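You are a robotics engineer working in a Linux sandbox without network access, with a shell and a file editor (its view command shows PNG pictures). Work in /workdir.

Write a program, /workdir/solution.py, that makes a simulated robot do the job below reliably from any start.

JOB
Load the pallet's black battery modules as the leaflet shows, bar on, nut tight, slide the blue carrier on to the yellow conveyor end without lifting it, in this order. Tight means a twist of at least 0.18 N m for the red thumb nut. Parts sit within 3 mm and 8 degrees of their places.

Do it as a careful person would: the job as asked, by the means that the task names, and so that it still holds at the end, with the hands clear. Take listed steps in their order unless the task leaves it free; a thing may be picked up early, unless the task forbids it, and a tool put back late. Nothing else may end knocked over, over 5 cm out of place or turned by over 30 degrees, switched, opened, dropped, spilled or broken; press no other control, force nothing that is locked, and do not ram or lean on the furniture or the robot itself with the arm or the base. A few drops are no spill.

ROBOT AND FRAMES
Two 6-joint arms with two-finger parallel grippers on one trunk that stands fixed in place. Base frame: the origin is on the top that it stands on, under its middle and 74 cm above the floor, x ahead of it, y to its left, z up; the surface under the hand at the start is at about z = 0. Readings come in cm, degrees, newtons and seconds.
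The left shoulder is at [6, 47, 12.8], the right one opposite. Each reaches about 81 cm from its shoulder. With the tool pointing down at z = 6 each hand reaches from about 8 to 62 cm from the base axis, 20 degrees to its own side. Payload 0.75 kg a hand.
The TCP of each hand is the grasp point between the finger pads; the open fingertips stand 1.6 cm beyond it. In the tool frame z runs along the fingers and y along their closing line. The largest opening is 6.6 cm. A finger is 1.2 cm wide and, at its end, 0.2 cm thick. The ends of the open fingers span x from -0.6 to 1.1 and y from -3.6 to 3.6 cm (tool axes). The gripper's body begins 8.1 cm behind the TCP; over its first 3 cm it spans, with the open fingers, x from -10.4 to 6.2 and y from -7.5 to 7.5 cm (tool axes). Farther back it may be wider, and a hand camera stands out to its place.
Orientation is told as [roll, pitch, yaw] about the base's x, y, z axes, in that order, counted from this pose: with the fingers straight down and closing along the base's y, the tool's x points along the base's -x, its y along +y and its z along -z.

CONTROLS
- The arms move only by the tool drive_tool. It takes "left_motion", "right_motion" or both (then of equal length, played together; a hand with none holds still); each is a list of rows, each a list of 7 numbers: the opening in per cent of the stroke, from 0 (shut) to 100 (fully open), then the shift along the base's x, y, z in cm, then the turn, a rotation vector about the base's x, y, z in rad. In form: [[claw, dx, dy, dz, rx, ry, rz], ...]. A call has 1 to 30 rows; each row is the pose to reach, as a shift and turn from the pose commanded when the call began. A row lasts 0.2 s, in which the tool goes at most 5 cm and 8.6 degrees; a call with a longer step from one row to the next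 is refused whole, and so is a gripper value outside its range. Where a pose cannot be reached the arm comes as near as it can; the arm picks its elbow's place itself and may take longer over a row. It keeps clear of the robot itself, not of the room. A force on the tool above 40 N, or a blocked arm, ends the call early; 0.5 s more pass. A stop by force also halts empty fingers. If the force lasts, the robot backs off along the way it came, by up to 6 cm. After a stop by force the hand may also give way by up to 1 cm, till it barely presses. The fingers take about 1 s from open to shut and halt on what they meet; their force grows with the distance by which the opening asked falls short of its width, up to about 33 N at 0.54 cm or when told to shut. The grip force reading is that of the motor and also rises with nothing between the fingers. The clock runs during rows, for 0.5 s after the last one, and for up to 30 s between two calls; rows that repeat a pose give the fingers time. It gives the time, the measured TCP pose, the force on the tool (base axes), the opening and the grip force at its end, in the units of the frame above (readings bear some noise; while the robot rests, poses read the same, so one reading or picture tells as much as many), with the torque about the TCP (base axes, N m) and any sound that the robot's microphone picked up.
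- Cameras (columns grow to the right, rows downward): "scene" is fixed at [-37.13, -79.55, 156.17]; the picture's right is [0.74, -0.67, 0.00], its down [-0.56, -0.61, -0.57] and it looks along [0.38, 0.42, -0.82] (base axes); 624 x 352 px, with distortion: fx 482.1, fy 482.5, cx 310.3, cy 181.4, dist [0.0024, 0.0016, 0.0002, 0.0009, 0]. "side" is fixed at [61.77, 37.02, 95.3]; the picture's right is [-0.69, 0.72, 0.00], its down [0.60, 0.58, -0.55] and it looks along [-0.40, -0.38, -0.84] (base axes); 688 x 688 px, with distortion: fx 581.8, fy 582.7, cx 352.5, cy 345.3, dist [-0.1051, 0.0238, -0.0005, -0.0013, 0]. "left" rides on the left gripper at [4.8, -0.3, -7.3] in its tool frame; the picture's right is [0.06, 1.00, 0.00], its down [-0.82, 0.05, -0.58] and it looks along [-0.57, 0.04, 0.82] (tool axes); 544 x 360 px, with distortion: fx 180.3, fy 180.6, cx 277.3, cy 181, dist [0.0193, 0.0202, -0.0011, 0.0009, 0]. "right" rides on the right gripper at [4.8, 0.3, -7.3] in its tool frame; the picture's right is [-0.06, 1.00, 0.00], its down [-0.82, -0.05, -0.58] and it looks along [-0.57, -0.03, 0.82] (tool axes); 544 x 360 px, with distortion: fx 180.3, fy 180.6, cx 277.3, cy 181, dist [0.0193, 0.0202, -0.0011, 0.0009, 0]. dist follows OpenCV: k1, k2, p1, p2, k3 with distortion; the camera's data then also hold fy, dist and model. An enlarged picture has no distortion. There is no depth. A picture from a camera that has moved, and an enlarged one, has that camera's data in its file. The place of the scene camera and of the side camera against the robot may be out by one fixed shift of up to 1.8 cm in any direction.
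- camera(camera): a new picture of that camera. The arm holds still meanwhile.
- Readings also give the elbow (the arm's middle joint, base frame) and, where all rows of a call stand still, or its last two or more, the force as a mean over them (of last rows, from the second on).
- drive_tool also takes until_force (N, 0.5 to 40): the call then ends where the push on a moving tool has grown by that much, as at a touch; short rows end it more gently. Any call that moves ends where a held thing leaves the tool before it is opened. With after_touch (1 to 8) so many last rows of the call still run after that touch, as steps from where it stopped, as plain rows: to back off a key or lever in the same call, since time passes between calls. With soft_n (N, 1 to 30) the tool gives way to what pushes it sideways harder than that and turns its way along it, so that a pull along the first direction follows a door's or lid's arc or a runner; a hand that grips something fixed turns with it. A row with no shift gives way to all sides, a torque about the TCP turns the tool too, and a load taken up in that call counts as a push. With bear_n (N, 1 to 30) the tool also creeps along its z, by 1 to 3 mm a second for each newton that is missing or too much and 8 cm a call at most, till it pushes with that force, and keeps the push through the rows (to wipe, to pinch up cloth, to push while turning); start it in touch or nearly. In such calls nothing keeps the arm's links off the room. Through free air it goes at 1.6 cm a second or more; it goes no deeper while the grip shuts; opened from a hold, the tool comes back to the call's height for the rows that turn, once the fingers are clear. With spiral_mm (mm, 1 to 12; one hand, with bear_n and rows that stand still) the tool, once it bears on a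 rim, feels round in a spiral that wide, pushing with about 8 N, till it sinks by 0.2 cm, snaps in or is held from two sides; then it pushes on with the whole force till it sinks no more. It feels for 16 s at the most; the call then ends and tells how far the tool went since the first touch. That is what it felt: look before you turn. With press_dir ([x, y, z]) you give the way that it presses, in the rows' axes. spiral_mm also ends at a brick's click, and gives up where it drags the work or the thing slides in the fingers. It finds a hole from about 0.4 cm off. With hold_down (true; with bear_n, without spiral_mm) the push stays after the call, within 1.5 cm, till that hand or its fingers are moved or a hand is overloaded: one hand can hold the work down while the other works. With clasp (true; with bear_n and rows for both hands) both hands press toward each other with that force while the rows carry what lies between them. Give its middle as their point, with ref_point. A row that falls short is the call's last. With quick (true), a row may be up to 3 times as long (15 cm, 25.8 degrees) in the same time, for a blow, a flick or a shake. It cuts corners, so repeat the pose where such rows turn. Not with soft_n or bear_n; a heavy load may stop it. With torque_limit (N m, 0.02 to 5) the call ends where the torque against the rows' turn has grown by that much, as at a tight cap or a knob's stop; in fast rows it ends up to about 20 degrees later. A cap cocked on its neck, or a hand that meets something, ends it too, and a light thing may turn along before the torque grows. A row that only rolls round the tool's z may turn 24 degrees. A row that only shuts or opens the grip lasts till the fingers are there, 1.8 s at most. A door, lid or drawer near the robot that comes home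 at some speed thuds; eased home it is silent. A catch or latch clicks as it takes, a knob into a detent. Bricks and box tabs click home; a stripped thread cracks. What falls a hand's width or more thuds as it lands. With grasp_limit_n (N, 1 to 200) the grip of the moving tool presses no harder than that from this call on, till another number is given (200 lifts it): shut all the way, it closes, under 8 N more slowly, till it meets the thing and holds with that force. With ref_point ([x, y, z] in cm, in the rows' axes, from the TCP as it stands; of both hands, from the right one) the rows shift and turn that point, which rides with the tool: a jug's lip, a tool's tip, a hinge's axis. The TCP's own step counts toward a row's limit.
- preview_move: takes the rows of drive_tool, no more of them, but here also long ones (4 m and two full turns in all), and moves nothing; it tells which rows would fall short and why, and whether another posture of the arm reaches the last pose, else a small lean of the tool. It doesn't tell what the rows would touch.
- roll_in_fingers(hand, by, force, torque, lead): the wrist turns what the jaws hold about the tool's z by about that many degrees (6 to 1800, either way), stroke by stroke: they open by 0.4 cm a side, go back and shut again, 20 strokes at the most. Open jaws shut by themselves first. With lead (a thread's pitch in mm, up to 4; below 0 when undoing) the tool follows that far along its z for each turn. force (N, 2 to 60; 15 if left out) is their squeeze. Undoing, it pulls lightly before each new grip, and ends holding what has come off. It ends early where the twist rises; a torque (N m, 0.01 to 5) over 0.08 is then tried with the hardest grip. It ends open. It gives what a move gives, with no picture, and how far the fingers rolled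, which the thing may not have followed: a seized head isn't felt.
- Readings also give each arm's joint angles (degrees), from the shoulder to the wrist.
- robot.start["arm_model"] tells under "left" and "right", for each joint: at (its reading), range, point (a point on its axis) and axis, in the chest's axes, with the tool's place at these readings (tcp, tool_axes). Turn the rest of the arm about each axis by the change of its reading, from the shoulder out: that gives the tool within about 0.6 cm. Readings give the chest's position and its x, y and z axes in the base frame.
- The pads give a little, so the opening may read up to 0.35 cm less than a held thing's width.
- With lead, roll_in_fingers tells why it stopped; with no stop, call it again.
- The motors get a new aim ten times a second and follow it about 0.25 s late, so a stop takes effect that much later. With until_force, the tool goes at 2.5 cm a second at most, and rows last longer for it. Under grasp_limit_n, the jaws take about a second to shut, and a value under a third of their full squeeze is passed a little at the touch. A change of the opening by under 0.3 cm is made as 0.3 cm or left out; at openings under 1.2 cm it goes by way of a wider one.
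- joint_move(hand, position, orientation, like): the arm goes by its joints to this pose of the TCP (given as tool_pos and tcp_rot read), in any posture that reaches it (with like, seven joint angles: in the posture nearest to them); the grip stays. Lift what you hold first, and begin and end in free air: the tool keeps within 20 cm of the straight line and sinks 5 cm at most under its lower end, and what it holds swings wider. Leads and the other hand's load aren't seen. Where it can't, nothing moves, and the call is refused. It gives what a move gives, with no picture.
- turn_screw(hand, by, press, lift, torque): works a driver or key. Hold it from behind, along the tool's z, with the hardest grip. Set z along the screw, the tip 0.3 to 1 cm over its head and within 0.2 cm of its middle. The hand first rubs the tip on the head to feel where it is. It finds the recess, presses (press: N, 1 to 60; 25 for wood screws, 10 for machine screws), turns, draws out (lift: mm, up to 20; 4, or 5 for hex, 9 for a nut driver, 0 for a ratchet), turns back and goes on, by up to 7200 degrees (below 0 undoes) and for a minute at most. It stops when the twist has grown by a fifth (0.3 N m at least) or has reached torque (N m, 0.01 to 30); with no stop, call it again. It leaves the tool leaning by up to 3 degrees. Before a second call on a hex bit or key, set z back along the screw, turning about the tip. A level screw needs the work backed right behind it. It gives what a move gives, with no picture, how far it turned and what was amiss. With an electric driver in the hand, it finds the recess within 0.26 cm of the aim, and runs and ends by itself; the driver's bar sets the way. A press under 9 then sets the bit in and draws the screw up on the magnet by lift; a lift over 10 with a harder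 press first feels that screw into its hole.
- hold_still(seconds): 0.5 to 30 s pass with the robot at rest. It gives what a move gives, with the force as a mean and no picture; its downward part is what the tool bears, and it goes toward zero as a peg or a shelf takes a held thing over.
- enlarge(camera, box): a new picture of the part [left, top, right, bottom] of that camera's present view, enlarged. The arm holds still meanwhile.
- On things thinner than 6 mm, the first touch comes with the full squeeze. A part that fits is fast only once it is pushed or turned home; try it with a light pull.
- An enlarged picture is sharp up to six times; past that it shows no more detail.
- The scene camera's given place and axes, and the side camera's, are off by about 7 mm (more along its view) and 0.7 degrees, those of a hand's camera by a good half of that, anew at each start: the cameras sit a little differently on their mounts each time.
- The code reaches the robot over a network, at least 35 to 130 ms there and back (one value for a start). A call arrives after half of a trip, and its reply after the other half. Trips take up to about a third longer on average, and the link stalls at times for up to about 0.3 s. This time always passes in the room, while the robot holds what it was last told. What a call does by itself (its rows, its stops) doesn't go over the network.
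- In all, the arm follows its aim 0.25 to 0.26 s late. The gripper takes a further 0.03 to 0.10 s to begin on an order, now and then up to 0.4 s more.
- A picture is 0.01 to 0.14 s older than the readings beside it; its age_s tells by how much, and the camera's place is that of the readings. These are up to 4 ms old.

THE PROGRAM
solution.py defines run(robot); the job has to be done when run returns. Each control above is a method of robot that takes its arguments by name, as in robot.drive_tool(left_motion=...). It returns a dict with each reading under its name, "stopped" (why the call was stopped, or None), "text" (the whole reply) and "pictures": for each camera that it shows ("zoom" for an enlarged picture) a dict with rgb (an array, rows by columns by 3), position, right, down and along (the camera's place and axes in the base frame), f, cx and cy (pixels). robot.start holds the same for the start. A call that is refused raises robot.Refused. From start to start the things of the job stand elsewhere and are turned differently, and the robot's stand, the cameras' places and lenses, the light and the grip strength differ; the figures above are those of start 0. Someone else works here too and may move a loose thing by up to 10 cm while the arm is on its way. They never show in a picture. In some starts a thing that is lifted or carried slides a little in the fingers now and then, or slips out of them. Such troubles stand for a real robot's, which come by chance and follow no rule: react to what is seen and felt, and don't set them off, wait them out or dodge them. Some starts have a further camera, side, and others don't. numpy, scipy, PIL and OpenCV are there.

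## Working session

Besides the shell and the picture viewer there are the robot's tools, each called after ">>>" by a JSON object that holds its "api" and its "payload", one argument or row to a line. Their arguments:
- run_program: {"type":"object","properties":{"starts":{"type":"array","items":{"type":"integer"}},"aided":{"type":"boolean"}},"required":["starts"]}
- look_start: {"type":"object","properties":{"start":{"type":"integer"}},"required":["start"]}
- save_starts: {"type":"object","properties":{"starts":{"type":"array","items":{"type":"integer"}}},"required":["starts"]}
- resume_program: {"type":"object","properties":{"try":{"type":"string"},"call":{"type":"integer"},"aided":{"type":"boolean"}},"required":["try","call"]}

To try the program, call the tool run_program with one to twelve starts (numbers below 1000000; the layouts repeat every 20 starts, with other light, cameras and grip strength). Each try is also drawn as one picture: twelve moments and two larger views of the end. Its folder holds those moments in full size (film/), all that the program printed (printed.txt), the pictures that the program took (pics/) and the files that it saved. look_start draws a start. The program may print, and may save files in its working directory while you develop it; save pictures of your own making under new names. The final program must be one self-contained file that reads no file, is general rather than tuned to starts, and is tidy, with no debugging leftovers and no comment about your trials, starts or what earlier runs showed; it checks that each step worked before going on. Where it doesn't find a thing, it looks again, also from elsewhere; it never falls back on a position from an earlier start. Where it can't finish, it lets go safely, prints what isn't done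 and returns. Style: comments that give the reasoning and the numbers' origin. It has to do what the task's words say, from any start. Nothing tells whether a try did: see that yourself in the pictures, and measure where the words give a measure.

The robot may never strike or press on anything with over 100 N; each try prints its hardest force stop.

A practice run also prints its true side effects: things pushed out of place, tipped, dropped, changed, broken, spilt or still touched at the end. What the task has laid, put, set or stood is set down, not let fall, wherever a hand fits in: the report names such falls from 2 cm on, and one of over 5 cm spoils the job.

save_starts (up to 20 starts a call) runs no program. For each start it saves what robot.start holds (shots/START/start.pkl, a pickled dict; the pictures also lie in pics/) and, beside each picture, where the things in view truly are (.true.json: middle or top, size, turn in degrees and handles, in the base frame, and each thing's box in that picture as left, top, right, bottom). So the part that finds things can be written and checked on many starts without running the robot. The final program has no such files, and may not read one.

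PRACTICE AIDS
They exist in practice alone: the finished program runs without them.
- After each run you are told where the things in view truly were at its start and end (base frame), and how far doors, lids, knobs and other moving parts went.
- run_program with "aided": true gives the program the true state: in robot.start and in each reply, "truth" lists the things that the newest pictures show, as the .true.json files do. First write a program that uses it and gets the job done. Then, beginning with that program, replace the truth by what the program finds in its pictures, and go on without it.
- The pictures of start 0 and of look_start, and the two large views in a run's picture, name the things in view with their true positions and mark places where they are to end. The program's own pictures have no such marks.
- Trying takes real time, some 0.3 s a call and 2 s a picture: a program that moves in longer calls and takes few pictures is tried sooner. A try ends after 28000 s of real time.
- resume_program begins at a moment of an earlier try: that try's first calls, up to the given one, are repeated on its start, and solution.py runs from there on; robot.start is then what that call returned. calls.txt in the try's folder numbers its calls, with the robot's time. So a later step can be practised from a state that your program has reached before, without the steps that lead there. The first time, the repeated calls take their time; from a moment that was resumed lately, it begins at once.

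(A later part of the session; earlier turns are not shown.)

View /workdir/v/a.png

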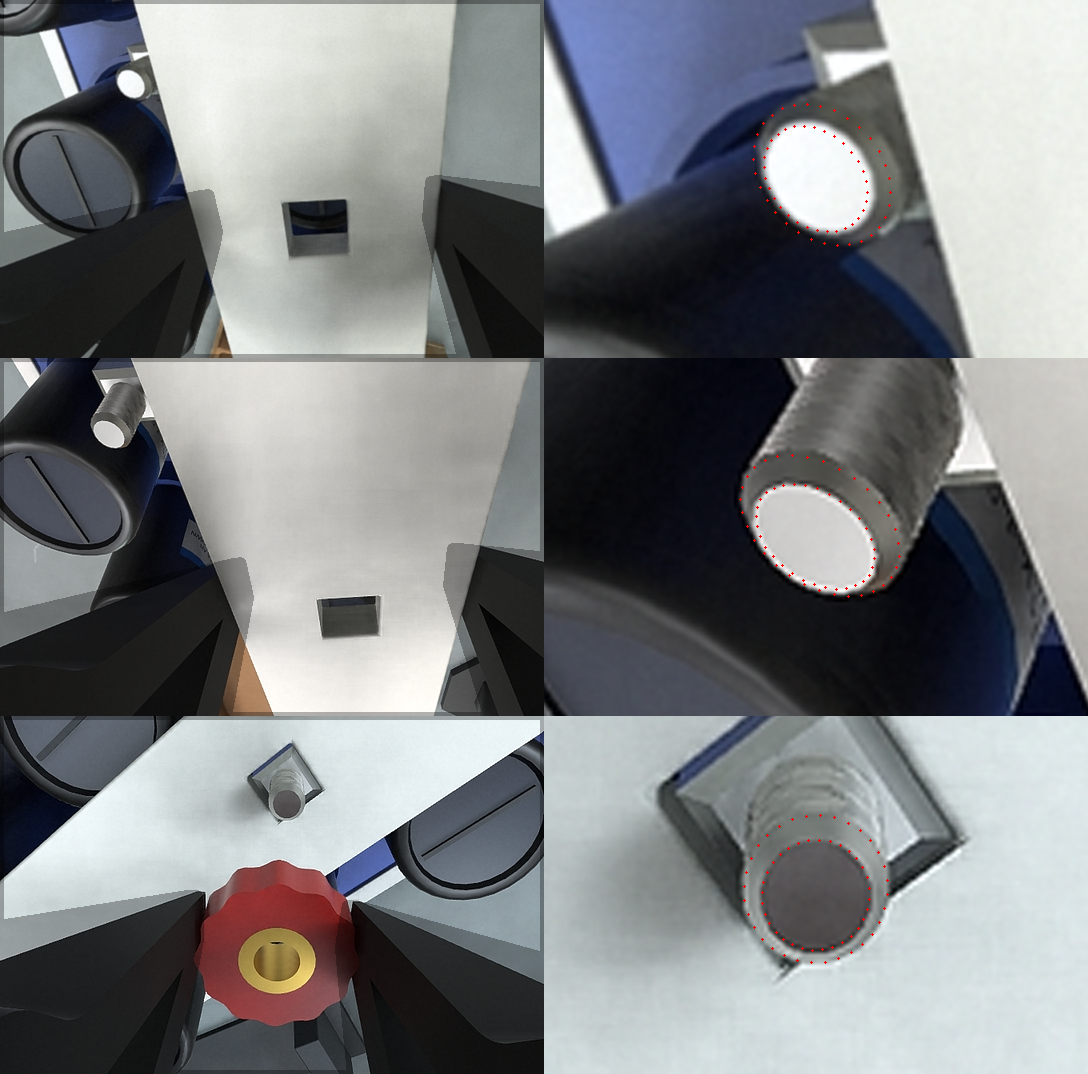

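```bash
cd /workdir && ls && wc -l src/*.py && cat src/a_base.py src/b_vision.py
```

```text
__pycache__
build.sh
dev
mont.py
pics
runs
shots
solution.py
src
src_old1
start0
tools_summary.py
v
  129 src/a_base.py
  252 src/b_vision.py
  288 src/c_arm.py
  153 src/d_parts.py
  192 src/e_cell.py
  203 src/f_handler.py
  221 src/g_job.py
 1438 total
"""Load the battery modules into the carrier, clamp them and send the carrier down the conveyor.

The fits are far tighter (0.5 to 0.8 mm a side) than the arms' readings are true (1 cm, 3
degrees). So each arm first calibrates itself on the carrier's pocket rims, and every grasp and
every insertion is aimed with an enlarged picture of the hand's camera, taken just before it.
Lengths are in cm, poses are 4 x 4 matrices in the base frame unless another frame is named.
"""
import cv2
import numpy as np
from numpy.linalg import inv, norm
from scipy.optimize import least_squares
from scipy.spatial.transform import Rotation

# ---------------------------------------------------------------------------------------------
# The parts' own measures, triangulated from enlarged pictures. Where they stand is never assumed.

# Carrier frame: on the post's axis, level with the pocket rims, y along the conveyor.
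RIM_Z = 7.05                        # height of the rims over the bench
RIM_IN, RIM_OUT = 2.563, 2.8        # radii of a rim's flat top; inside it lies a 2 mm lead-in
POCKET_DEPTH = 1.57
# The leaflet's order: the far row (step 2), then the near row (step 3).
POCKETS = [(x, y) for x in (4.0, -4.0) for y in (-9.9, -3.3, 3.3, 9.9)]
PLATE = (7.5, 13.5)                 # half width and half length
STUD_TOP = 9.44
STUD_R, STUD_FLAT = 0.39, 0.29      # radii of the M8 stud and of its flat end, inside a 45 degree chamfer
POST_R = 0.85                       # round the corners of the 1.2 cm square post
RAIL_X, RAIL_Z = 8.0, 5.6           # the middle of the conveyor's rails, and their height
STOP_T, STOP_Z = 1.2, 6.8           # thickness and height of the yellow end stop
# Module frame: middle of its top, the lid's line along y, the label toward -x. The leaflet shows
# all lines along the bar, so a loaded module has the carrier's axes.
MODULE_R, MODULE_H = 2.3, 8.6
LID_R, LID_Z = 1.745, -0.2          # the lid lies sunk ...
LIP_R, LIP_Z = 1.84, -0.02          # ... inside this lip
SEAT_Z = MODULE_H - POCKET_DEPTH    # top of a seated module, in the carrier frame
TRAY_TOP = 12.6                     # top of a module that stands in the pallet's tray
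# Bar frame: middle of its top face, y along it. Nut frame: middle of its top face.
BAR_W, BAR_L, BAR_T, BAR_HOLE = 5.0, 24.4, 1.0, 1.3
NUT_R, NUT_H, BRASS_R, BORE_R = 1.5, 1.4, 0.727, 0.426
NUT_FREE = 0.65                     # so far the nut slips over the stud before its thread begins
REST_Z = 5.0                        # the rest that holds the bar and the nut ready

# The gripper, in the tool frame.
STROKE = 6.6
TIP_X, TIP_Z = (-0.19, 0.8), 1.5    # the two corners of a fingertip, as the hand's camera sees them
PAD_X = 0.3                         # the middle of a pad
SQUEEZE = 0.9                       # asked this far under a thing's width, the grip is at its hardest
MAST_R = 5.0                        # the foot of the robot's own mast, at the origin
UP = np.array([0.0, 0.0, 1.0])
DOWN = np.diag([-1.0, 1.0, -1.0])   # the tool's axes with the fingers straight down


class Trouble(Exception):
    """The job can't go on."""


class Mishap(Exception):
    """A step went wrong: see how things stand, and try again."""


# ---------------------------------------------------------------------------------------------
# Poses

def rot(vector):
    return cv2.Rodrigues(np.asarray(vector, float))[0]


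def about_z(degrees):
    return rot(UP * np.radians(degrees))


def frame(axes=np.eye(3), place=(0, 0, 0)):
    pose = np.eye(4)
    pose[:3, :3], pose[:3, 3] = axes, place
    return pose


def at(pose, points):
    return np.asarray(points, float) @ pose[:3, :3].T + pose[:3, 3]


def gap(a, b):
    """Shift and rotation vector that lead from pose a to pose b."""
    turn = Rotation.from_matrix(b[:3, :3] @ a[:3, :3].T).as_rotvec()
    return np.concatenate([b[:3, 3] - a[:3, 3], turn])


def shifted(pose, step):
    return frame(rot(step[3:]) @ pose[:3, :3], pose[:3, 3] + step[:3])


def raised(pose, height):
    return frame(pose[:3, :3], pose[:3, 3] + UP * height)


def heading(pose):
    """Turn about the vertical in degrees, taken from y, which a lean of the tool leaves level."""
    return np.degrees(np.arctan2(-pose[0, 1], pose[1, 1]))


def levelled(pose):
    return frame(about_z(heading(pose)), pose[:3, 3])


def tilt(pose):
    return np.degrees(np.arccos(np.clip(abs(pose[2, 2]), 0, 1)))


def apart(a, b):
    """Level distance between two poses."""
    return norm(a[:2, 3] - b[:2, 3])


def tool_axes(yaw, lean=0.0):
    """Fingers down, turned by yaw, and leaning forward about their closing line for more reach."""
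    return about_z(yaw) @ rot([0, -np.radians(lean), 0]) @ DOWN


def unit(v):
    return v / np.maximum(norm(v, axis=-1, keepdims=True), 1e-9)


def spread(level, height, lean, yaw):
    """Covariance of a pose from its standard deviations in cm and degrees."""
    return np.diag(np.array([level, level, height, *np.radians([lean, lean, yaw])]) ** 2)


STILL = spread(0.01, 0.01, 0.01, 0.01)      # for a fit that only tests a pose


# ---------------------------------------------------------------------------------------------
# Vision. A thing is modelled by its edges: each row holds a point, the edge's direction there and
# the direction toward the brighter side. Edges hold under any exposure and colour cast.

def sample(image, pixels):
    pixels = np.asarray(pixels, np.float32)
    grid = pixels.reshape(-1, pixels.shape[-2], 2)
    values = cv2.remap(image, grid, None, cv2.INTER_LINEAR, borderMode=cv2.BORDER_REPLICATE)
    return values.reshape(pixels.shape[:-1] + image.shape[2:])


def told_pose(picture):
    axes = np.array([picture["right"], picture["down"], picture["along"]]).T
    return frame(Rotation.from_matrix(axes).as_matrix(), picture["position"])


class View:
    """A picture with its camera's pose; `free` is 1 where no finger or border is in the way."""

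    def __init__(self, picture, pose):
        self.pose = pose
        self.rgb = np.asarray(picture["rgb"], np.float32)
        self.grey = cv2.GaussianBlur(self.rgb.mean(axis=2), (0, 0), 0.7)
        self.bluish = cv2.GaussianBlur(5 * (self.rgb[..., 2] - self.rgb[..., 0]), (0, 0), 1.3)
        self.green = cv2.GaussianBlur(self.rgb[..., 1], (0, 0), 0.7)
        self.focus = np.array([picture["f"], picture.get("fy", picture["f"])])
        self.centre = np.array([picture["cx"], picture["cy"]])
        self.dist = np.array(picture.get("dist", np.zeros(5)), float)
        self.free = np.zeros(self.grey.shape, np.float32)
        self.free[4:-4, 4:-4] = 1

    def pix(self, points, pose=None):
        local = at(inv(self.pose if pose is None else pose), points)
        depth = np.maximum(local[..., 2], 0.5)
        x, y = np.clip(local[..., 0] / depth, -4, 4), np.clip(local[..., 1] / depth, -4, 4)
        k1, k2, p1, p2, k3 = self.dist
        r2 = x * x + y * y
        gain = 1 + r2 * (k1 + r2 * (k2 + r2 * k3))
        bent = [x * gain + 2 * p1 * x * y + p2 * (r2 + 2 * x * x),
                y * gain + p1 * (r2 + 2 * y * y) + 2 * p2 * x * y]
        return np.stack(bent, axis=-1) * self.focus + self.centre

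    def shows(self, points):
        return sample(self.free, self.pix(points)) > 0.99

    def cover(self, points):
        """Mark what lies behind the convex hull of these points as hidden."""
        hull = cv2.convexHull(np.rint(np.clip(self.pix(points), -3e4, 3e4)).astype(np.int32))
        cv2.fillConvexPoly(self.free, hull, 0)
        cv2.polylines(self.free, [hull], True, 0, 7)

    def flat(self, pose, reach, per_cm):
        """The pixels of a square of pose's xy plane, for a picture of it as from straight above."""
        steps = np.arange(-round(reach * per_cm), round(reach * per_cm) + 1) / per_cm
        grid = np.stack(np.broadcast_arrays(steps[None, :], steps[:, None], 0.0), axis=-1)
        return self.pix(at(pose, grid))

    def eye(self, pose):
        """The camera's place in a thing's frame."""
        return at(inv(pose), self.pose[:3, 3])


def circle(centre, radius, count, brighter):
    """brighter is 1 where the outside is the brighter side, -1 where the inside is."""
    angle = (np.arange(count) + 0.5) * 2 * np.pi / count
    out = np.c_[np.cos(angle), np.sin(angle), np.zeros(count)]
    return np.c_[np.asarray(centre) + radius * out, np.cross(UP, out), out * brighter]


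def line(a, b, count, brighter):
    a, b = np.asarray(a, float), np.asarray(b, float)
    part = (np.arange(count)[:, None] + 0.5) / count
    return np.c_[a + part * (b - a), np.tile(unit(b - a), (count, 1)), np.tile(brighter, (count, 1))]


def rectangle(half_x, half_y, z, counts, brighter):
    """counts: points on each side along x and on each side along y."""
    return np.vstack(
        [line((-half_x, s * half_y, z), (half_x, s * half_y, z), counts[0], (0, s * brighter, 0))
         for s in (-1, 1)]
        + [line((s * half_x, -half_y, z), (s * half_x, half_y, z), counts[1], (s * brighter, 0, 0))
           for s in (-1, 1)])


def unhidden(view, pose, edges, cylinders):
    """The edges that no cylinder (pose of its top, radius, length) hides from the camera."""
    keep = np.ones(len(edges), bool)
    for top, radius, length in cylinders:
        start = at(inv(top) @ pose, edges[:, :3])
        ray = view.eye(top) - start
        rise = np.where(abs(ray[:, 2]) < 1e-6, 1e-6, ray[:, 2])
        ends = np.sort([(-length - 0.1 - start[:, 2]) / rise, (0.1 - start[:, 2]) / rise], axis=0)
        low, high = np.maximum(ends[0], 0), np.minimum(ends[1], 1)
        nearest = -(start[:, :2] * ray[:, :2]).sum(1) / ((ray[:, :2] ** 2).sum(1) + 1e-9)
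        miss = norm(start[:, :2] + np.clip(nearest, low, high)[:, None] * ray[:, :2], axis=1)
        keep &= (low > high) | (miss > radius + 0.1)
    return edges[keep]


def seek(images, pixels, normals, width):
    """Offset (to a fraction of a pixel) and strength of the best step up along each normal."""
    steps = np.arange(-width - 1, width + 1.01, 0.5)
    along = normals[:, ::-1] * [1, -1]
    across = pixels[:, None] + steps[:, None] * normals[:, None]
    profile = np.array([sum(sample(image, across + k * along[:, None]) for k in (-1.2, 0, 1.2)) / 3
                        for image in images])
    slope, steps = (profile[..., 2:] - profile[..., :-2]).max(axis=0), steps[2:-2]
    inner = slope[:, 1:-1]
    peak = (inner >= slope[:, 2:]) & (inner >= slope[:, :-2])
    best = np.argmax(np.sqrt(np.maximum(inner, 0)) * peak * np.exp(-0.5 * (steps / width) ** 2), 1)
    row = np.arange(len(slope))
    a, b, c = slope[row, best], slope[row, best + 1], slope[row, best + 2]
    return steps[best] + 0.25 * (a - c) / np.minimum(a - 2 * b + c, -1e-6), b * peak[row, best]


class Fit:
    """A fitted pose; `count` edge points, `share` of those in sight, lie on an edge."""

    def __init__(self, pose, share=0.0, count=0, weight=np.zeros((6, 6))):
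        self.pose, self.share, self.count, self.weight = pose, share, count, weight


def track(view, expected, cov, edges, start=None, widths=(6, 4, 3, 2, 2, 1.5), images=None):
    """Pull a pose on to the picture's edges, in narrowing bands; cov keeps it near `expected`."""
    pose = expected if start is None else start
    prior = inv(cov)
    for width in widths:
        seen = edges[view.shows(at(pose, edges[:, :3]))] if len(edges) else edges
        if len(seen) < 8:
            return Fit(pose)
        points = seen[:, :3]
        pixels = view.pix(at(pose, points))
        normals = unit(view.pix(at(pose, points + 0.01 * seen[:, 3:6])) - pixels)[:, ::-1] * [1, -1]
        bright = view.pix(at(pose, points + 0.01 * seen[:, 6:9])) - pixels
        normals *= np.sign((bright * normals).sum(1))[:, None]
        offset, strength = seek(images or [view.grey], pixels, normals, width)
        trust = np.clip((strength - 1.5) / 4, 0, 1)         # grain makes slopes of 1 to 2 levels
        jac = np.array([((view.pix(at(shifted(pose, step), points)) - pixels) * normals).sum(1)
                        for step in np.eye(6) * 1e-3]).T * 1e3
        step = np.zeros(6)
        for _ in range(4):
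            miss = (offset - jac @ step) / (0.25 * width)
            weights = trust / (1 + miss ** 2) ** 2 / (0.5 * width) ** 2
            weight = jac.T @ (jac * weights[:, None])
            pull = jac.T @ (weights * offset) - prior @ gap(expected, pose)
            step = np.linalg.solve(weight + prior, pull)
        pose = shifted(pose, step)
    good = (trust > 0.3) & (abs(offset - jac @ step) < 0.6 * width)
    return Fit(pose, good.mean(), int(good.sum()), weight)


def scan(view, pose, edges, reach, per_cm, turns=(0,), scales=(1,), top=3, images=None):
    """Best places for a flat thing within `reach` of a pose, as starts for track().

    The picture is rectified to the thing's plane, and the edges' directions are matched at every
    place in it. A scale other than 1 stands for a thing that is nearer to the camera or farther.
    """
    height = np.median(edges[:, 2])
    radius = norm(edges[:, :2], axis=1).max()
    rim = int(radius * max(scales) * per_cm) + 3
    half = int(reach * per_cm)
    pixels = view.flat(pose @ frame(place=UP * height), (rim + half) / per_cm, per_cm)
    flats = [cv2.GaussianBlur(sample(image, pixels), (0, 0), 0.7) for image in images or [view.grey]]
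    free = sample(view.free, pixels)
    gx, gy = (np.array([cv2.Sobel(flat, -1, dx, 1 - dx) / 8 for flat in flats]) for dx in (1, 0))
    size = np.hypot(gx, gy) + 1.5
    answers = []
    for angle in np.arange(16) * np.pi / 8:
        agree = np.maximum(((gx * np.cos(angle) + gy * np.sin(angle)) / size).max(axis=0), 0) ** 4 * free
        agree = cv2.dilate(agree.astype(np.float32), np.ones((3, 3), np.uint8))
        # An edge in plain sight that isn't there counts against a place; a hidden one doesn't.
        answers.append(cv2.GaussianBlur(agree - 0.15 * free, (0, 0), 0.8))
    found = []
    for turn in turns:
        sides = edges[:, 6:9] @ about_z(turn).T
        bins = np.rint(np.arctan2(sides[:, 1], sides[:, 0]) * 8 / np.pi).astype(int) % 16
        for scale in scales:
            cells = np.rint(edges[:, :3] @ about_z(turn).T * scale * per_cm).astype(int) + rim
            score = sum(answers[b][y:y + 2 * half + 1, x:x + 2 * half + 1]
                        for (x, y, _), b in zip(cells, bins)) / len(edges)
            peaks = (score == cv2.dilate(score, np.ones((9, 9), np.uint8))) & (score > 0.02)
            found += [(score[y, x], (x - half) / per_cm, (y - half) / per_cm, turn, scale)
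                      for y, x in zip(*np.nonzero(peaks))]
    places, starts = [], []
    for _, x, y, turn, scale in sorted(found, reverse=True):
        if all(np.hypot(x - a, y - b) > min(0.8, radius / 2) for a, b in places):
            start = pose @ frame(about_z(turn), (x, y, 0))
            start[:3, 3] += (at(start, UP * height) - view.pose[:3, 3]) * (1 / scale - 1)
            places.append((x, y))
            starts.append(start)
            if len(starts) == top:
                break
    return starts


def best_of(fits):
    """Edges that are missed count against a fit: a row of pockets also fits one pocket further on."""
    return max(fits, key=lambda fit: fit.count * (2 - 1 / max(fit.share, 0.5)), default=Fit(np.eye(4)))


def blobs(view, middle, reach, test):
    """Patches of a colour on a level plane, the largest first, as (area, outline points)."""
    per_cm = 4
    pixels = view.flat(frame(place=middle), reach, per_cm)
    mask = test(*np.moveaxis(sample(view.rgb, pixels), -1, 0)) & (sample(view.free, pixels) > 0.99)
    mask = cv2.morphologyEx(mask.astype(np.uint8), cv2.MORPH_OPEN, np.ones((3, 3), np.uint8))
    outlines = cv2.findContours(mask, cv2.RETR_EXTERNAL, cv2.CHAIN_APPROX_NONE)[0]
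    patches = [(cv2.contourArea(o) / per_cm ** 2, o[:, 0] / per_cm - reach + np.asarray(middle)[:2])
               for o in outlines]
    return sorted(patches, key=lambda patch: -patch[0])


def long_axis_pose(outline, height):
    """Pose of the smallest rectangle round an outline, its long side along y."""
    (x, y), (a, b), angle = cv2.minAreaRect(outline.astype(np.float32))
    yaw = (angle + (90 if a > b else 0) + 90) % 180 - 90
    return frame(about_z(yaw), (x, y, height))


def is_blue(r, g, b):
    return (b > 1.45 * r) & (b > 1.25 * g) & (b > 35)


def is_red(r, g, b):
    return (r > 1.7 * g) & (r > 1.5 * b) & (r > 60)


def is_yellow(r, g, b):
    return (r > 1.35 * b) & (g > 1.35 * b) & (g > 0.75 * r) & (g > 60)


def is_brown(r, g, b):
    return (r > 1.12 * g) & (r > 1.35 * b) & (g > b) & (r > 35)


def rim_edges(count):
    return np.vstack([circle((x, y, 0), radius, count, brighter) for x, y in POCKETS
                      for radius, brighter in ((RIM_IN, 1), (RIM_OUT, -1))])


def finger_edges(width):
    """Outline of both fingertips, which are darker than nearly anything behind them."""
    edges = []
    for side in (-1, 1):
        back, front = (np.array([x, side * width / 2, TIP_Z]) for x in TIP_X)
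        outer = front + (0, side * 0.25, 0)
        edges += [line(back, front, 10, (0, -side, 0)),
                  line(back, back + 2 * np.array([-0.355, side * 0.1, -1]), 16, (0, -side, 0)),
                  line(outer, outer + 1.2 * np.array([0.215, side * 0.41, -1]), 16, (1, 0, 0.5))]
    return np.vstack(edges)
```

```bash
cd /workdir && cat src/c_arm.py src/d_parts.py
```

```text
# ---------------------------------------------------------------------------------------------
# The arms

def finger_points(width, side, length=9.6):
    """Points on a finger: a wedge that grows from its tip to the size given for the body."""
    return np.array([(x, side * (width / 2 + y), TIP_Z - h)
                     for h in np.arange(0, length + 0.01, 0.4)
                     for x in np.linspace(TIP_X[0] - 0.2 * h, TIP_X[1] + (0.22 if h < 6 else 0.33) * h, 4)
                     for y in (0, 0.2 + 0.43 * h)])


def gripper_points(width):
    """The fingers, and the undersides of their rail, of the front mount and of the camera."""
    rail = [(x, y, -8.1) for x in (-3.5, 0, 3.5) for y in np.linspace(-7.5, 7.5, 11)]
    mount = [(x, y, -8.1) for x in np.linspace(-10.4, 6.2, 12) for y in (-3, 0, 3)]
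    camera = [(x, y, -6.2) for x in (3.5, 6.2) for y in (-1.5, 1.5)]
    return np.vstack([finger_points(width, -1), finger_points(width, 1), rail, mount, camera])


def clearance(points, pillars):
    """Least distance of points from upright pillars (x, y, radius, top)."""
    pillars = np.asarray(pillars, float)
    aside = norm(points[:, None, :2] - pillars[:, :2], axis=2) - pillars[:, 2]
    return np.maximum(aside, points[:, None, 2] - pillars[:, 3]).min()


class Arm:
    """One arm. Its poses are true ones: the readings' joint angles plus calibrated offsets."""

    JOINTS = [0, 1, 3, 4, 5, 6]     # the readings list seven angles; the third joint doesn't exist
    # Friction leaves each joint this far behind its command (measured by small steps to and fro).
    BAND = np.radians([0.12, 1.0, 0.45, 0.12, 0.2, 0.16])
    # Gravity bends the shoulder and the elbow by this much for each cm of lever, and for each N held.
    SAG, LOAD_SAG = np.radians([[0, 0.02, 0.007, 0, 0, 0], [0, 0.0014, 0.0028, 0, 0, 0]])

    def __init__(self, robot, side):
        self.robot, self.side = robot, side
        self.sign = 1 if side == "left" else -1
        model, chest = robot.start["arm_model"][side], np.array(robot.start["chest position"])
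        self.zero = np.radians(model["at"])[self.JOINTS]
        self.limits = np.radians(model["range"])[self.JOINTS]
        self.limits[2, 0] = np.radians(14)      # the elbow is straight at 11 degrees: never flip it
        self.points = np.array(model["point"])[self.JOINTS] + chest
        self.axes = unit(np.array(model["axis"])[self.JOINTS])
        self.tool = frame(Rotation.from_matrix(np.array(model["tool_axes"]).T).as_matrix(),
                          np.array(model["tcp"]) + chest)
        self.offset = np.zeros(6)
        self.slack = np.zeros(6)                # where each joint stands in its friction band
        self.opening = STROKE                   # the opening asked for
        self.pressed = False                    # whether the command lies beyond something touched
        self.unsure = True                      # whether the command is ill known: at first, after a stop
        self.held, self.in_hand = None, None    # the part in the fingers, and its pose in the tool frame
        self.read(robot.start)
        self.command = self.q                   # the joint angles of the pose last commanded
        picture = robot.start["pictures"].get(side) or robot.camera(camera=side)["pictures"][side]
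        self.told_mount = inv(self.forward(self.q)) @ told_pose(picture)
        self.mount = self.told_mount
        self.whole = View(picture, told_pose(picture))

    def forward(self, q, jacobian=False):
        pose, axes, points = np.eye(4), [], []
        for axis, point, angle in zip(self.axes, self.points, q - self.zero):
            axes.append(pose[:3, :3] @ axis)
            points.append(at(pose, point))
            turn = rot(axis * angle)
            pose = pose @ frame(turn, point - turn @ point)
        pose = pose @ self.tool
        if jacobian:
            return pose, np.c_[np.cross(axes, pose[:3, 3] - np.array(points)), axes].T
        return pose

    def inverse(self, pose, q):
        """Joint angles near q for a pose, and by how much they miss it."""
        weights = np.array([1, 1, 1, 20, 20, 20])   # a turn counts as at the 20 cm of the hand
        for _ in range(40):
            now, jac = self.forward(q, jacobian=True)
            miss, jac = gap(now, pose) * weights, jac * weights[:, None]
            if norm(miss) < 1e-3:
                break
            step = np.linalg.solve(jac.T @ jac + np.eye(6) * (0.05 + 2 * norm(miss)), jac.T @ miss)
            q = np.clip(q + step, *self.limits.T)
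        return q, norm(miss)

    def may_reach(self, pose):
        """A quick test: the wrist, 20 cm behind the TCP, gets 60.6 cm from the shoulder at most."""
        return (-126 <= self.sign * heading(pose) <= 51     # any two headings lie under 180 apart
                and norm(at(pose, (0, 0, -20)) - self.points[1]) < 60.6)

    def reaches(self, pose):
        """Whether the pose leaves the elbow and the wrist room for corrections."""
        if not self.may_reach(pose):
            return False
        out = pose[:2, 3] - self.points[1, :2]
        waist = -self.sign * np.degrees(np.arctan2(out[1], out[0]))
        guess = np.radians([waist, 15, 70, 0, 95, waist + self.sign * heading(pose)])
        q, miss = self.inverse(pose, np.clip(guess, *self.limits.T))
        q = np.degrees(q)
        return miss < 0.02 and 27 < q[2] < 168 and 15 < q[4] < 122 and abs(q[5]) < 168

    def drawn_in(self, pose):
        """The pose, moved toward the shoulder as far as it takes to be reached."""
        inward = unit((self.points[1] - pose[:3, 3]) * [1, 1, 0])
        for distance in np.arange(0, 45, 1.5):
            nearer = frame(pose[:3, :3], pose[:3, 3] + inward * distance)
            if self.reaches(nearer):
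                return nearer
        return None

    def read(self, reply):
        self.reply = reply
        turn = Rotation.from_euler("xyz", reply[self.side + "_tcp_rot"], degrees=True).as_matrix()
        told = frame(turn @ DOWN, reply[self.side + "_tool_pos"])
        # The pose is told more finely than the joint angles are.
        self.q = self.inverse(told, np.radians(reply[self.side + "_joint angles"])[self.JOINTS])[0]
        self.width = reply[self.side + "_grip_width"]

    @property
    def pose(self):
        return self.forward(self.q + self.offset)

    @property
    def push(self):
        """The upward force on the tool, the joints' friction included."""
        return self.reply[self.side + "_ft_force"][2]

    def holding(self, pose):
        """The tool's pose that brings the held part to this one."""
        return pose @ inv(self.in_hand)

    def sag(self, q):
        weight = self.held.weight if self.held else 0
        return self.forward(q, jacobian=True)[1][2] * (self.SAG + weight * self.LOAD_SAG)

    def send(self, steps, command, **options):
        """Send steps as rows, with the opening asked for; gives why the call stopped, if it did."""
        rows = [[100 * self.opening / STROKE, *map(float, step)] for step in steps]
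        self.read(self.robot.drive_tool(**{self.side + "_motion": rows}, **options))
        stopped, self.command = self.reply["stopped"], command
        if stopped:     # the command is now where the tool was, and the tool has sunk a little since
            self.command, self.slack, self.unsure = self.q + self.sag(self.q) / 2, np.zeros(6), True
        return stopped

    def drive(self, commands):
        """Go through commanded joint angles, in rows within a row's limits of 5 cm and 8.6 degrees."""
        poses = [self.forward(self.command)]
        for pose in map(self.forward, commands):
            last = poses[-1]
            step = gap(last, pose)
            parts = int(max(norm(step[:3]) / 4.8, norm(step[3:]) / np.radians(8.2))) + 1
            poses += [shifted(last, step * k / parts) for k in range(1, parts + 1)]
        for first in range(0, len(poses) - 1, 30):
            stopped = self.send([gap(poses[first], pose) for pose in poses[first + 1:first + 31]], commands[-1])
            if self.held and not self.holds(self.held.width):
                self.held = None
                raise Mishap("it slipped out of the fingers")
            if stopped:
                raise Mishap(stopped)

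    def roll(self, degrees, **options):
        """Turn the wrist alone, clockwise as seen from above; False if that was stopped."""
        axis = self.forward(self.command)[:3, 2]
        angles = np.radians(np.linspace(0, degrees, int(abs(degrees) / 23) + 2))
        command = self.command - self.sign * angles[-1] * np.eye(6)[5]
        self.pressed = True
        return not self.send([(0, 0, 0, *axis * angle) for angle in angles], command, **options)

    @property
    def wrist(self):
        """The wrist's angle in degrees, counted like roll()."""
        return -self.sign * np.degrees(self.command[5])

    def renew_command(self):
        """Rows count from the command, so after a stop it is set anew, by an absolute move."""
        pose = self.forward(self.command)
        angles = Rotation.from_matrix(pose[:3, :3] @ DOWN).as_euler("xyz", degrees=True)
        try:
            self.read(self.robot.joint_move(hand=self.side, position=pose[:3, 3].tolist(),
                                            orientation=angles.tolist()))
        except self.robot.Refused:
            return
        self.slack = np.clip(self.command - self.q - self.sag(self.q), -self.BAND, self.BAND)
        self.unsure, self.pressed = False, True

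    def move(self, *waypoints, speed=4.0, pressing=False):
        """Go through the waypoints in straight lines, at `speed` cm a row.

        Each joint is commanded ahead by its sag, and by its friction band in the direction in
        which it moves. What these two leave unexplained here still holds after a short step.
        """
        q, slack, start, commands = self.q, self.slack, self.pose, []
        rest = 0 if self.pressed else self.command - q - slack - self.sag(q)
        for goal in waypoints:
            step = gap(start, goal)
            length = max(norm(step[:3]), np.degrees(norm(step[3:])) / 1.8)
            pace = np.ones(int(length / speed) + (2 if length > 0.6 * speed else 1))
            pace[[0, -1]] = 0.5                 # gentle starts and stops keep the corners sharp
            for part in np.cumsum(pace) / pace.sum():
                ahead = self.inverse(shifted(start, step * part), q + self.offset)[0] - self.offset
                q, slack = ahead, np.clip(slack + 10 * (ahead - q), -self.BAND, self.BAND)
                rest = rest * np.exp(-max(length - 4, 0) / len(pace) / 8)
                commands.append(q + slack + self.sag(q) + rest)
            start = goal
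        short = abs(q - self.q).max() < 0.05
        self.slack, self.pressed = slack, pressing
        self.drive(commands + commands[-1:])
        if short and not pressing:              # a joint that stayed put didn't cross its band
            self.slack = np.clip(slack + q - self.q, -self.BAND, self.BAND)

    def settle(self, goal, point=(0, 0, TIP_Z), within=0.06):
        """Correct until a point that rides with the tool is that near its place, sideways."""
        for _ in range(4):
            miss = at(goal, point) - at(self.pose, point)
            turn = np.degrees(norm(gap(self.pose, goal)[3:]))
            if norm(miss[:2]) < within and abs(miss[2]) < 0.12 + 2 * within and turn < 0.5 + 4 * within:
                break
            if miss[2] < -0.5 and self.push > 15:
                raise Mishap("something is in the hand's way")
            self.move(goal)

    def press(self, goal, force):
        """Go down to a pose, and command ever deeper until the soft joints push with that force."""
        for depth in (0.35, 0.9, 1.5, 2.2):
            self.move(raised(goal, -depth), speed=1.0, pressing=True)
            if self.push > force:
                break

    def grip(self, opening):
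        self.opening, self.held = min(opening, STROKE), None
        self.drive([self.command] * 3)

    def holds(self, width):
        return width - 0.55 < self.width < width + 0.3      # the pads give by up to 0.35 cm

    def look(self, points=None, margin=12, widest=340, past_fingers=True):
        """A picture from the hand: whole, or enlarged to what it holds of these points."""
        if points is None:
            picture = self.robot.camera(camera=self.side)["pictures"][self.side]
        else:
            size = np.array(self.whole.grey.shape[::-1])
            pixels = np.clip(self.whole.pix(points, self.pose @ self.mount), 0, size)
            low, high = pixels.min(axis=0) - margin, pixels.max(axis=0) + margin
            # Past six times there is no more detail; under 1.6 times rims and grooves blur away.
            half = size / 2 * np.clip(((high - low) / size).max(), 1 / 6, widest / size[0])
            middle = np.clip((low + high) / 2, half, size - half)
            box = [int(round(x)) for x in (*(middle - half), *(middle + half))]
            picture = self.robot.enlarge(camera=self.side, box=box)["pictures"]["zoom"]
        self.q = self.inverse(told_pose(picture) @ inv(self.told_mount), self.q)[0]
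        view = View(picture, self.pose @ self.mount)
        for side in (-1, 1) if past_fingers else ():
            view.cover(at(self.pose, finger_points(self.width, side, 7.2)))
        return view


def calibrate(arms, sights, fingers, carrier):
    """Fit the arms' joint offsets and camera mounts, and the carrier's place, to what was seen.

    sights: (arm, joint readings, carrier in the camera's frame, weight of that fit).
    fingers: for an arm, the tool in the camera's frame, as its fingertips show it.
    """
    # What is known beforehand: offsets of about 2 degrees, mounts off by 4 mm and 0.4 degrees.
    sigma = np.concatenate([np.radians([2] * 6), [0.4] * 3, np.radians([0.4] * 3)])
    floor = spread(0.025, 0.025, 0.06, 0.05)        # what six offsets leave unexplained
    whiten = [np.linalg.cholesky(inv(inv(weight) + floor)).T for *_, weight in sights]
    finger_sigma = np.concatenate([[0.05, 0.04, 0.03], np.radians([1, 1, 0.25])])

    def unpack(x):
        parts = {arm: x[3 + 12 * k:15 + 12 * k] * sigma for k, arm in enumerate(arms)}
        place = frame(about_z(heading(carrier) + x[2]), (*(carrier[:2, 3] + x[:2]), RIM_Z))
        return place, {arm: (p[:6], shifted(arm.told_mount, p[6:])) for arm, p in parts.items()}

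    def misses(x):
        place, models = unpack(x)
        rows = [x[:3] / 10, x[3:]]
        for (arm, q, seen, _), scale in zip(sights, whiten):
            offset, mount = models[arm]
            rows.append(scale @ gap(place, arm.forward(q + offset) @ mount @ seen))
        for arm, seen in fingers.items():
            rows.append(gap(np.eye(4), models[arm][1] @ seen) / finger_sigma)
        return np.concatenate(rows)

    fit = least_squares(misses, np.zeros(3 + 12 * len(arms)))
    fit = least_squares(misses, fit.x, loss="soft_l1", f_scale=2)
    place, models = unpack(fit.x)
    for arm in arms:
        arm.offset, arm.mount = models[arm]
    return place, np.sqrt(np.mean(fit.fun ** 2))


# ---------------------------------------------------------------------------------------------
# The three kinds of part: how each looks and how it may be held

class Part:
    STANDING = spread(0.5, 0.2, 0.5, 5)     # how well a pose is known before the fit
    HELD = spread(0.5, 0.7, 6, 8)           # a part may have slid in the fingers
    turns, symmetry = (0,), (0,)            # yaws that tell it apart, and yaws that don't
    held_turns = (0,)
    least = 0.55                            # share of its edges that has to be seen

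    def __init__(self):
        self.opening = min(self.width + 0.9, STROKE)
        self.loose = []                     # poses of those that stand about, not yet fitted

    def spot(self, view, expected, reach, cov, turns=(0,), scales=(1,), top=2):
        """Poses of such parts within reach of the expected pose, the best first."""
        images, fits = self.images(view), []
        per_cm = np.clip(view.focus[0] / norm(view.eye(expected)), 4, min(24, 170 / reach))
        for start in scan(view, expected, self.sketch(), reach, per_cm, turns, scales, top, images):
            fit = track(view, start, cov, self.edges(view, start), widths=(8, 5, 3), images=images)
            if fit.share > 0.4:
                edges = self.edges(view, fit.pose)
                fit = track(view, fit.pose, cov, edges, widths=(3, 2, 2), images=images)
                if fit.share > 0.7 and fit.count > self.least * len(edges) and self.check(view, fit.pose):
                    fits.append(fit)
        return [self.turned(view, fit.pose) for fit in sorted(fits, key=lambda fit: -fit.count)]

    def images(self, view):
        return [view.grey]

    def check(self, view, pose):
        return True

    def turned(self, view, pose):
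        return pose

    def standing(self, view, pose):
        """The pose of a part that stands about; the fit's small tilt is only noise."""
        return levelled(pose)

    def grips(self, source):
        """(cost, the tool's pose in the part's frame), with the pads' middle on the part's axis."""
        for lean in self.leans:
            for yaw in self.yaws:
                axes = tool_axes(yaw, lean)
                for extra, depth in enumerate(self.depths):
                    depth = min(depth, source[2, 3] - 0.3)
                    yield 0.06 * lean + extra, frame(axes, -UP * depth - axes @ (self.pad, 0, TIP_Z))


class Module(Part):
    name = "module"
    width, height, radius, weight = 2 * MODULE_R, MODULE_H, MODULE_R, 2.8
    tops = (TRAY_TOP, MODULE_H)
    # 2.5 cm deep, the fingers' wedge still fits between two modules of a row.
    leans, yaws, depths, pad = (0, 6, 12, 18), range(-180, 180, 6), (2.5,), PAD_X

    def images(self, view):
        """The lid is bluer than the glossy lip round it, and where it glares itself, brighter."""
        return [view.bluish, view.grey]

    def sketch(self):
        return circle(UP * LID_Z, LID_R - 0.02, 40, -1)

    def edges(self, view, pose):
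        """The lid's outline; seen at a slant, the lip cuts off some of its near side."""
        edges = circle(UP * LID_Z, LID_R, 72, -1)
        sight = view.eye(pose) - edges[:, :3]
        slant = -(edges[:, 6:9] * sight).sum(1) / abs(sight[:, 2])
        edges[:, :3] += edges[:, 6:9] * np.clip(slant * (LIP_Z - LID_Z) - (LIP_R - LID_R), 0, 0.3)[:, None]
        return edges

    def check(self, view, pose):
        """A pocket far below has the size of a lid, but no black lip round it."""
        lip = at(pose, circle(UP * 0, 2.05, 24, 1)[:, :3])
        return is_blue(*sample(view.rgb, view.pix(lip)).T).mean() < 0.5

    def turned(self, view, pose):
        """The pose turned by less than a quarter turn, so that y runs along the lid's rib."""
        angles = np.arange(-90, 90, 1.0)
        strip = np.stack(np.broadcast_arrays(np.linspace(-0.3, 0.3, 25)[:, None],
                                             np.linspace(-1.35, 1.35, 40), LID_Z + 0.04), axis=-1)
        pixels = view.pix(at(pose, np.array([strip @ about_z(angle).T for angle in angles])))
        # Averaged along the rib's own direction, its two edges stay sharpest.
        score = sum((np.diff(sample(image, pixels).mean(axis=2), axis=1) ** 2).sum(axis=1)
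                    for image in self.images(view))
        score = cv2.GaussianBlur(np.tile(score, 3)[None], (0, 0), 1.5)[0, len(angles):-len(angles)]
        return pose @ frame(about_z(angles[np.argmax(score)]))

    def standing(self, view, pose):
        """The rib has two ends, which the label tells apart; else keep to what was known."""
        known = [old for old in self.loose if apart(old, pose) < 1.2]
        ends = [levelled(pose) @ frame(about_z(turn)) for turn in (0, 180)]
        return max(ends, key=lambda end: self.label_vote(view, end)
                   + 1.2 * np.sign(end[:3, 0] @ (known[0] if known else np.eye(4))[:3, 0]))

    def label_vote(self, view, pose):
        """Above 0 where the label is seen at its place, below 0 where that place is seen bare."""
        angles = np.radians(np.arange(-40, 41, 8))
        out = np.c_[-np.cos(angles), np.sin(angles), 0 * angles]
        sight = view.eye(pose) - MODULE_R * out
        facing = (unit(sight * [1, 1, 0]) * out).sum(axis=1) > 0.3
        points = at(pose, MODULE_R * out[:, None] - UP * np.array([1.8, 3.9, 4.4, 4.9])[:, None])
        grey = sample(view.grey, view.pix(points))
        bright = np.median(grey[:, 1:], axis=1) > 1.6 * grey[:, 0]
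        # Only from steeply above is it sure that no neighbour hides the label.
        steep = norm(sight[:, :2], axis=1) * 4.4 / (sight[:, 2] + 4.4) < 1.8
        return np.where(bright, 1, -1 * steep)[facing & view.shows(points).all(axis=1)].sum()


class Bar(Part):
    name = "bar"
    width, height, radius, weight = BAR_W, BAR_T, BAR_L / 2, 2.8
    tops = (REST_Z + BAR_T, BAR_T)
    turns, symmetry, least = range(-90, 90, 3), (0, 180), 0.22
    held_turns = range(-6, 7, 3)
    # Held at its middle, where it balances and where the fingertips fit between the modules.
    leans, yaws, depths, pad = (0, 6, 12, 18), (-90, 90), (1.3, 0.85), PAD_X
    HOLE = rectangle(BAR_HOLE / 2, BAR_HOLE / 2, 0, (12, 12), 1)

    def sketch(self):
        return np.vstack([rectangle(BAR_W / 2, BAR_L / 2, 0, (8, 24), -1), self.HOLE[::2]])

    def edges(self, view, pose):
        return np.vstack([rectangle(BAR_W / 2, BAR_L / 2, 0, (10, 50), -1), self.HOLE])

    def check(self, view, pose):
        """Only the hole tells where along the bar the picture is."""
        return track(view, pose, STILL, self.HOLE, widths=(2.5,)).count > 0.5 * len(self.HOLE)


class Nut(Part):
    name = "nut"
    width, height, radius, weight = 2 * NUT_R - 0.05, NUT_H, NUT_R, 0.2
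    tops = (REST_Z + NUT_H, NUT_H)
    symmetry = range(-180, 180, 60)
    # Held on the tool's own axis, about which the wrist will turn it, and clear of its underside.
    leans, yaws, depths, pad = (0,), range(-180, 180, 10), (NUT_H - 0.5,), 0.0

    def images(self, view):
        return [view.green]     # parts brass from red best

    def sketch(self):
        return np.vstack([circle(UP * 0, BRASS_R, 48, -1), circle(UP * 0, BORE_R, 24, 1)])

    def edges(self, view, pose):
        return self.sketch()

    def check(self, view, pose):
        ring = sample(view.rgb, view.pix(at(pose, circle(UP * 0, 1.05, 24, 1)[:, :3])))
        return is_red(*ring.T).mean() > 0.5
```

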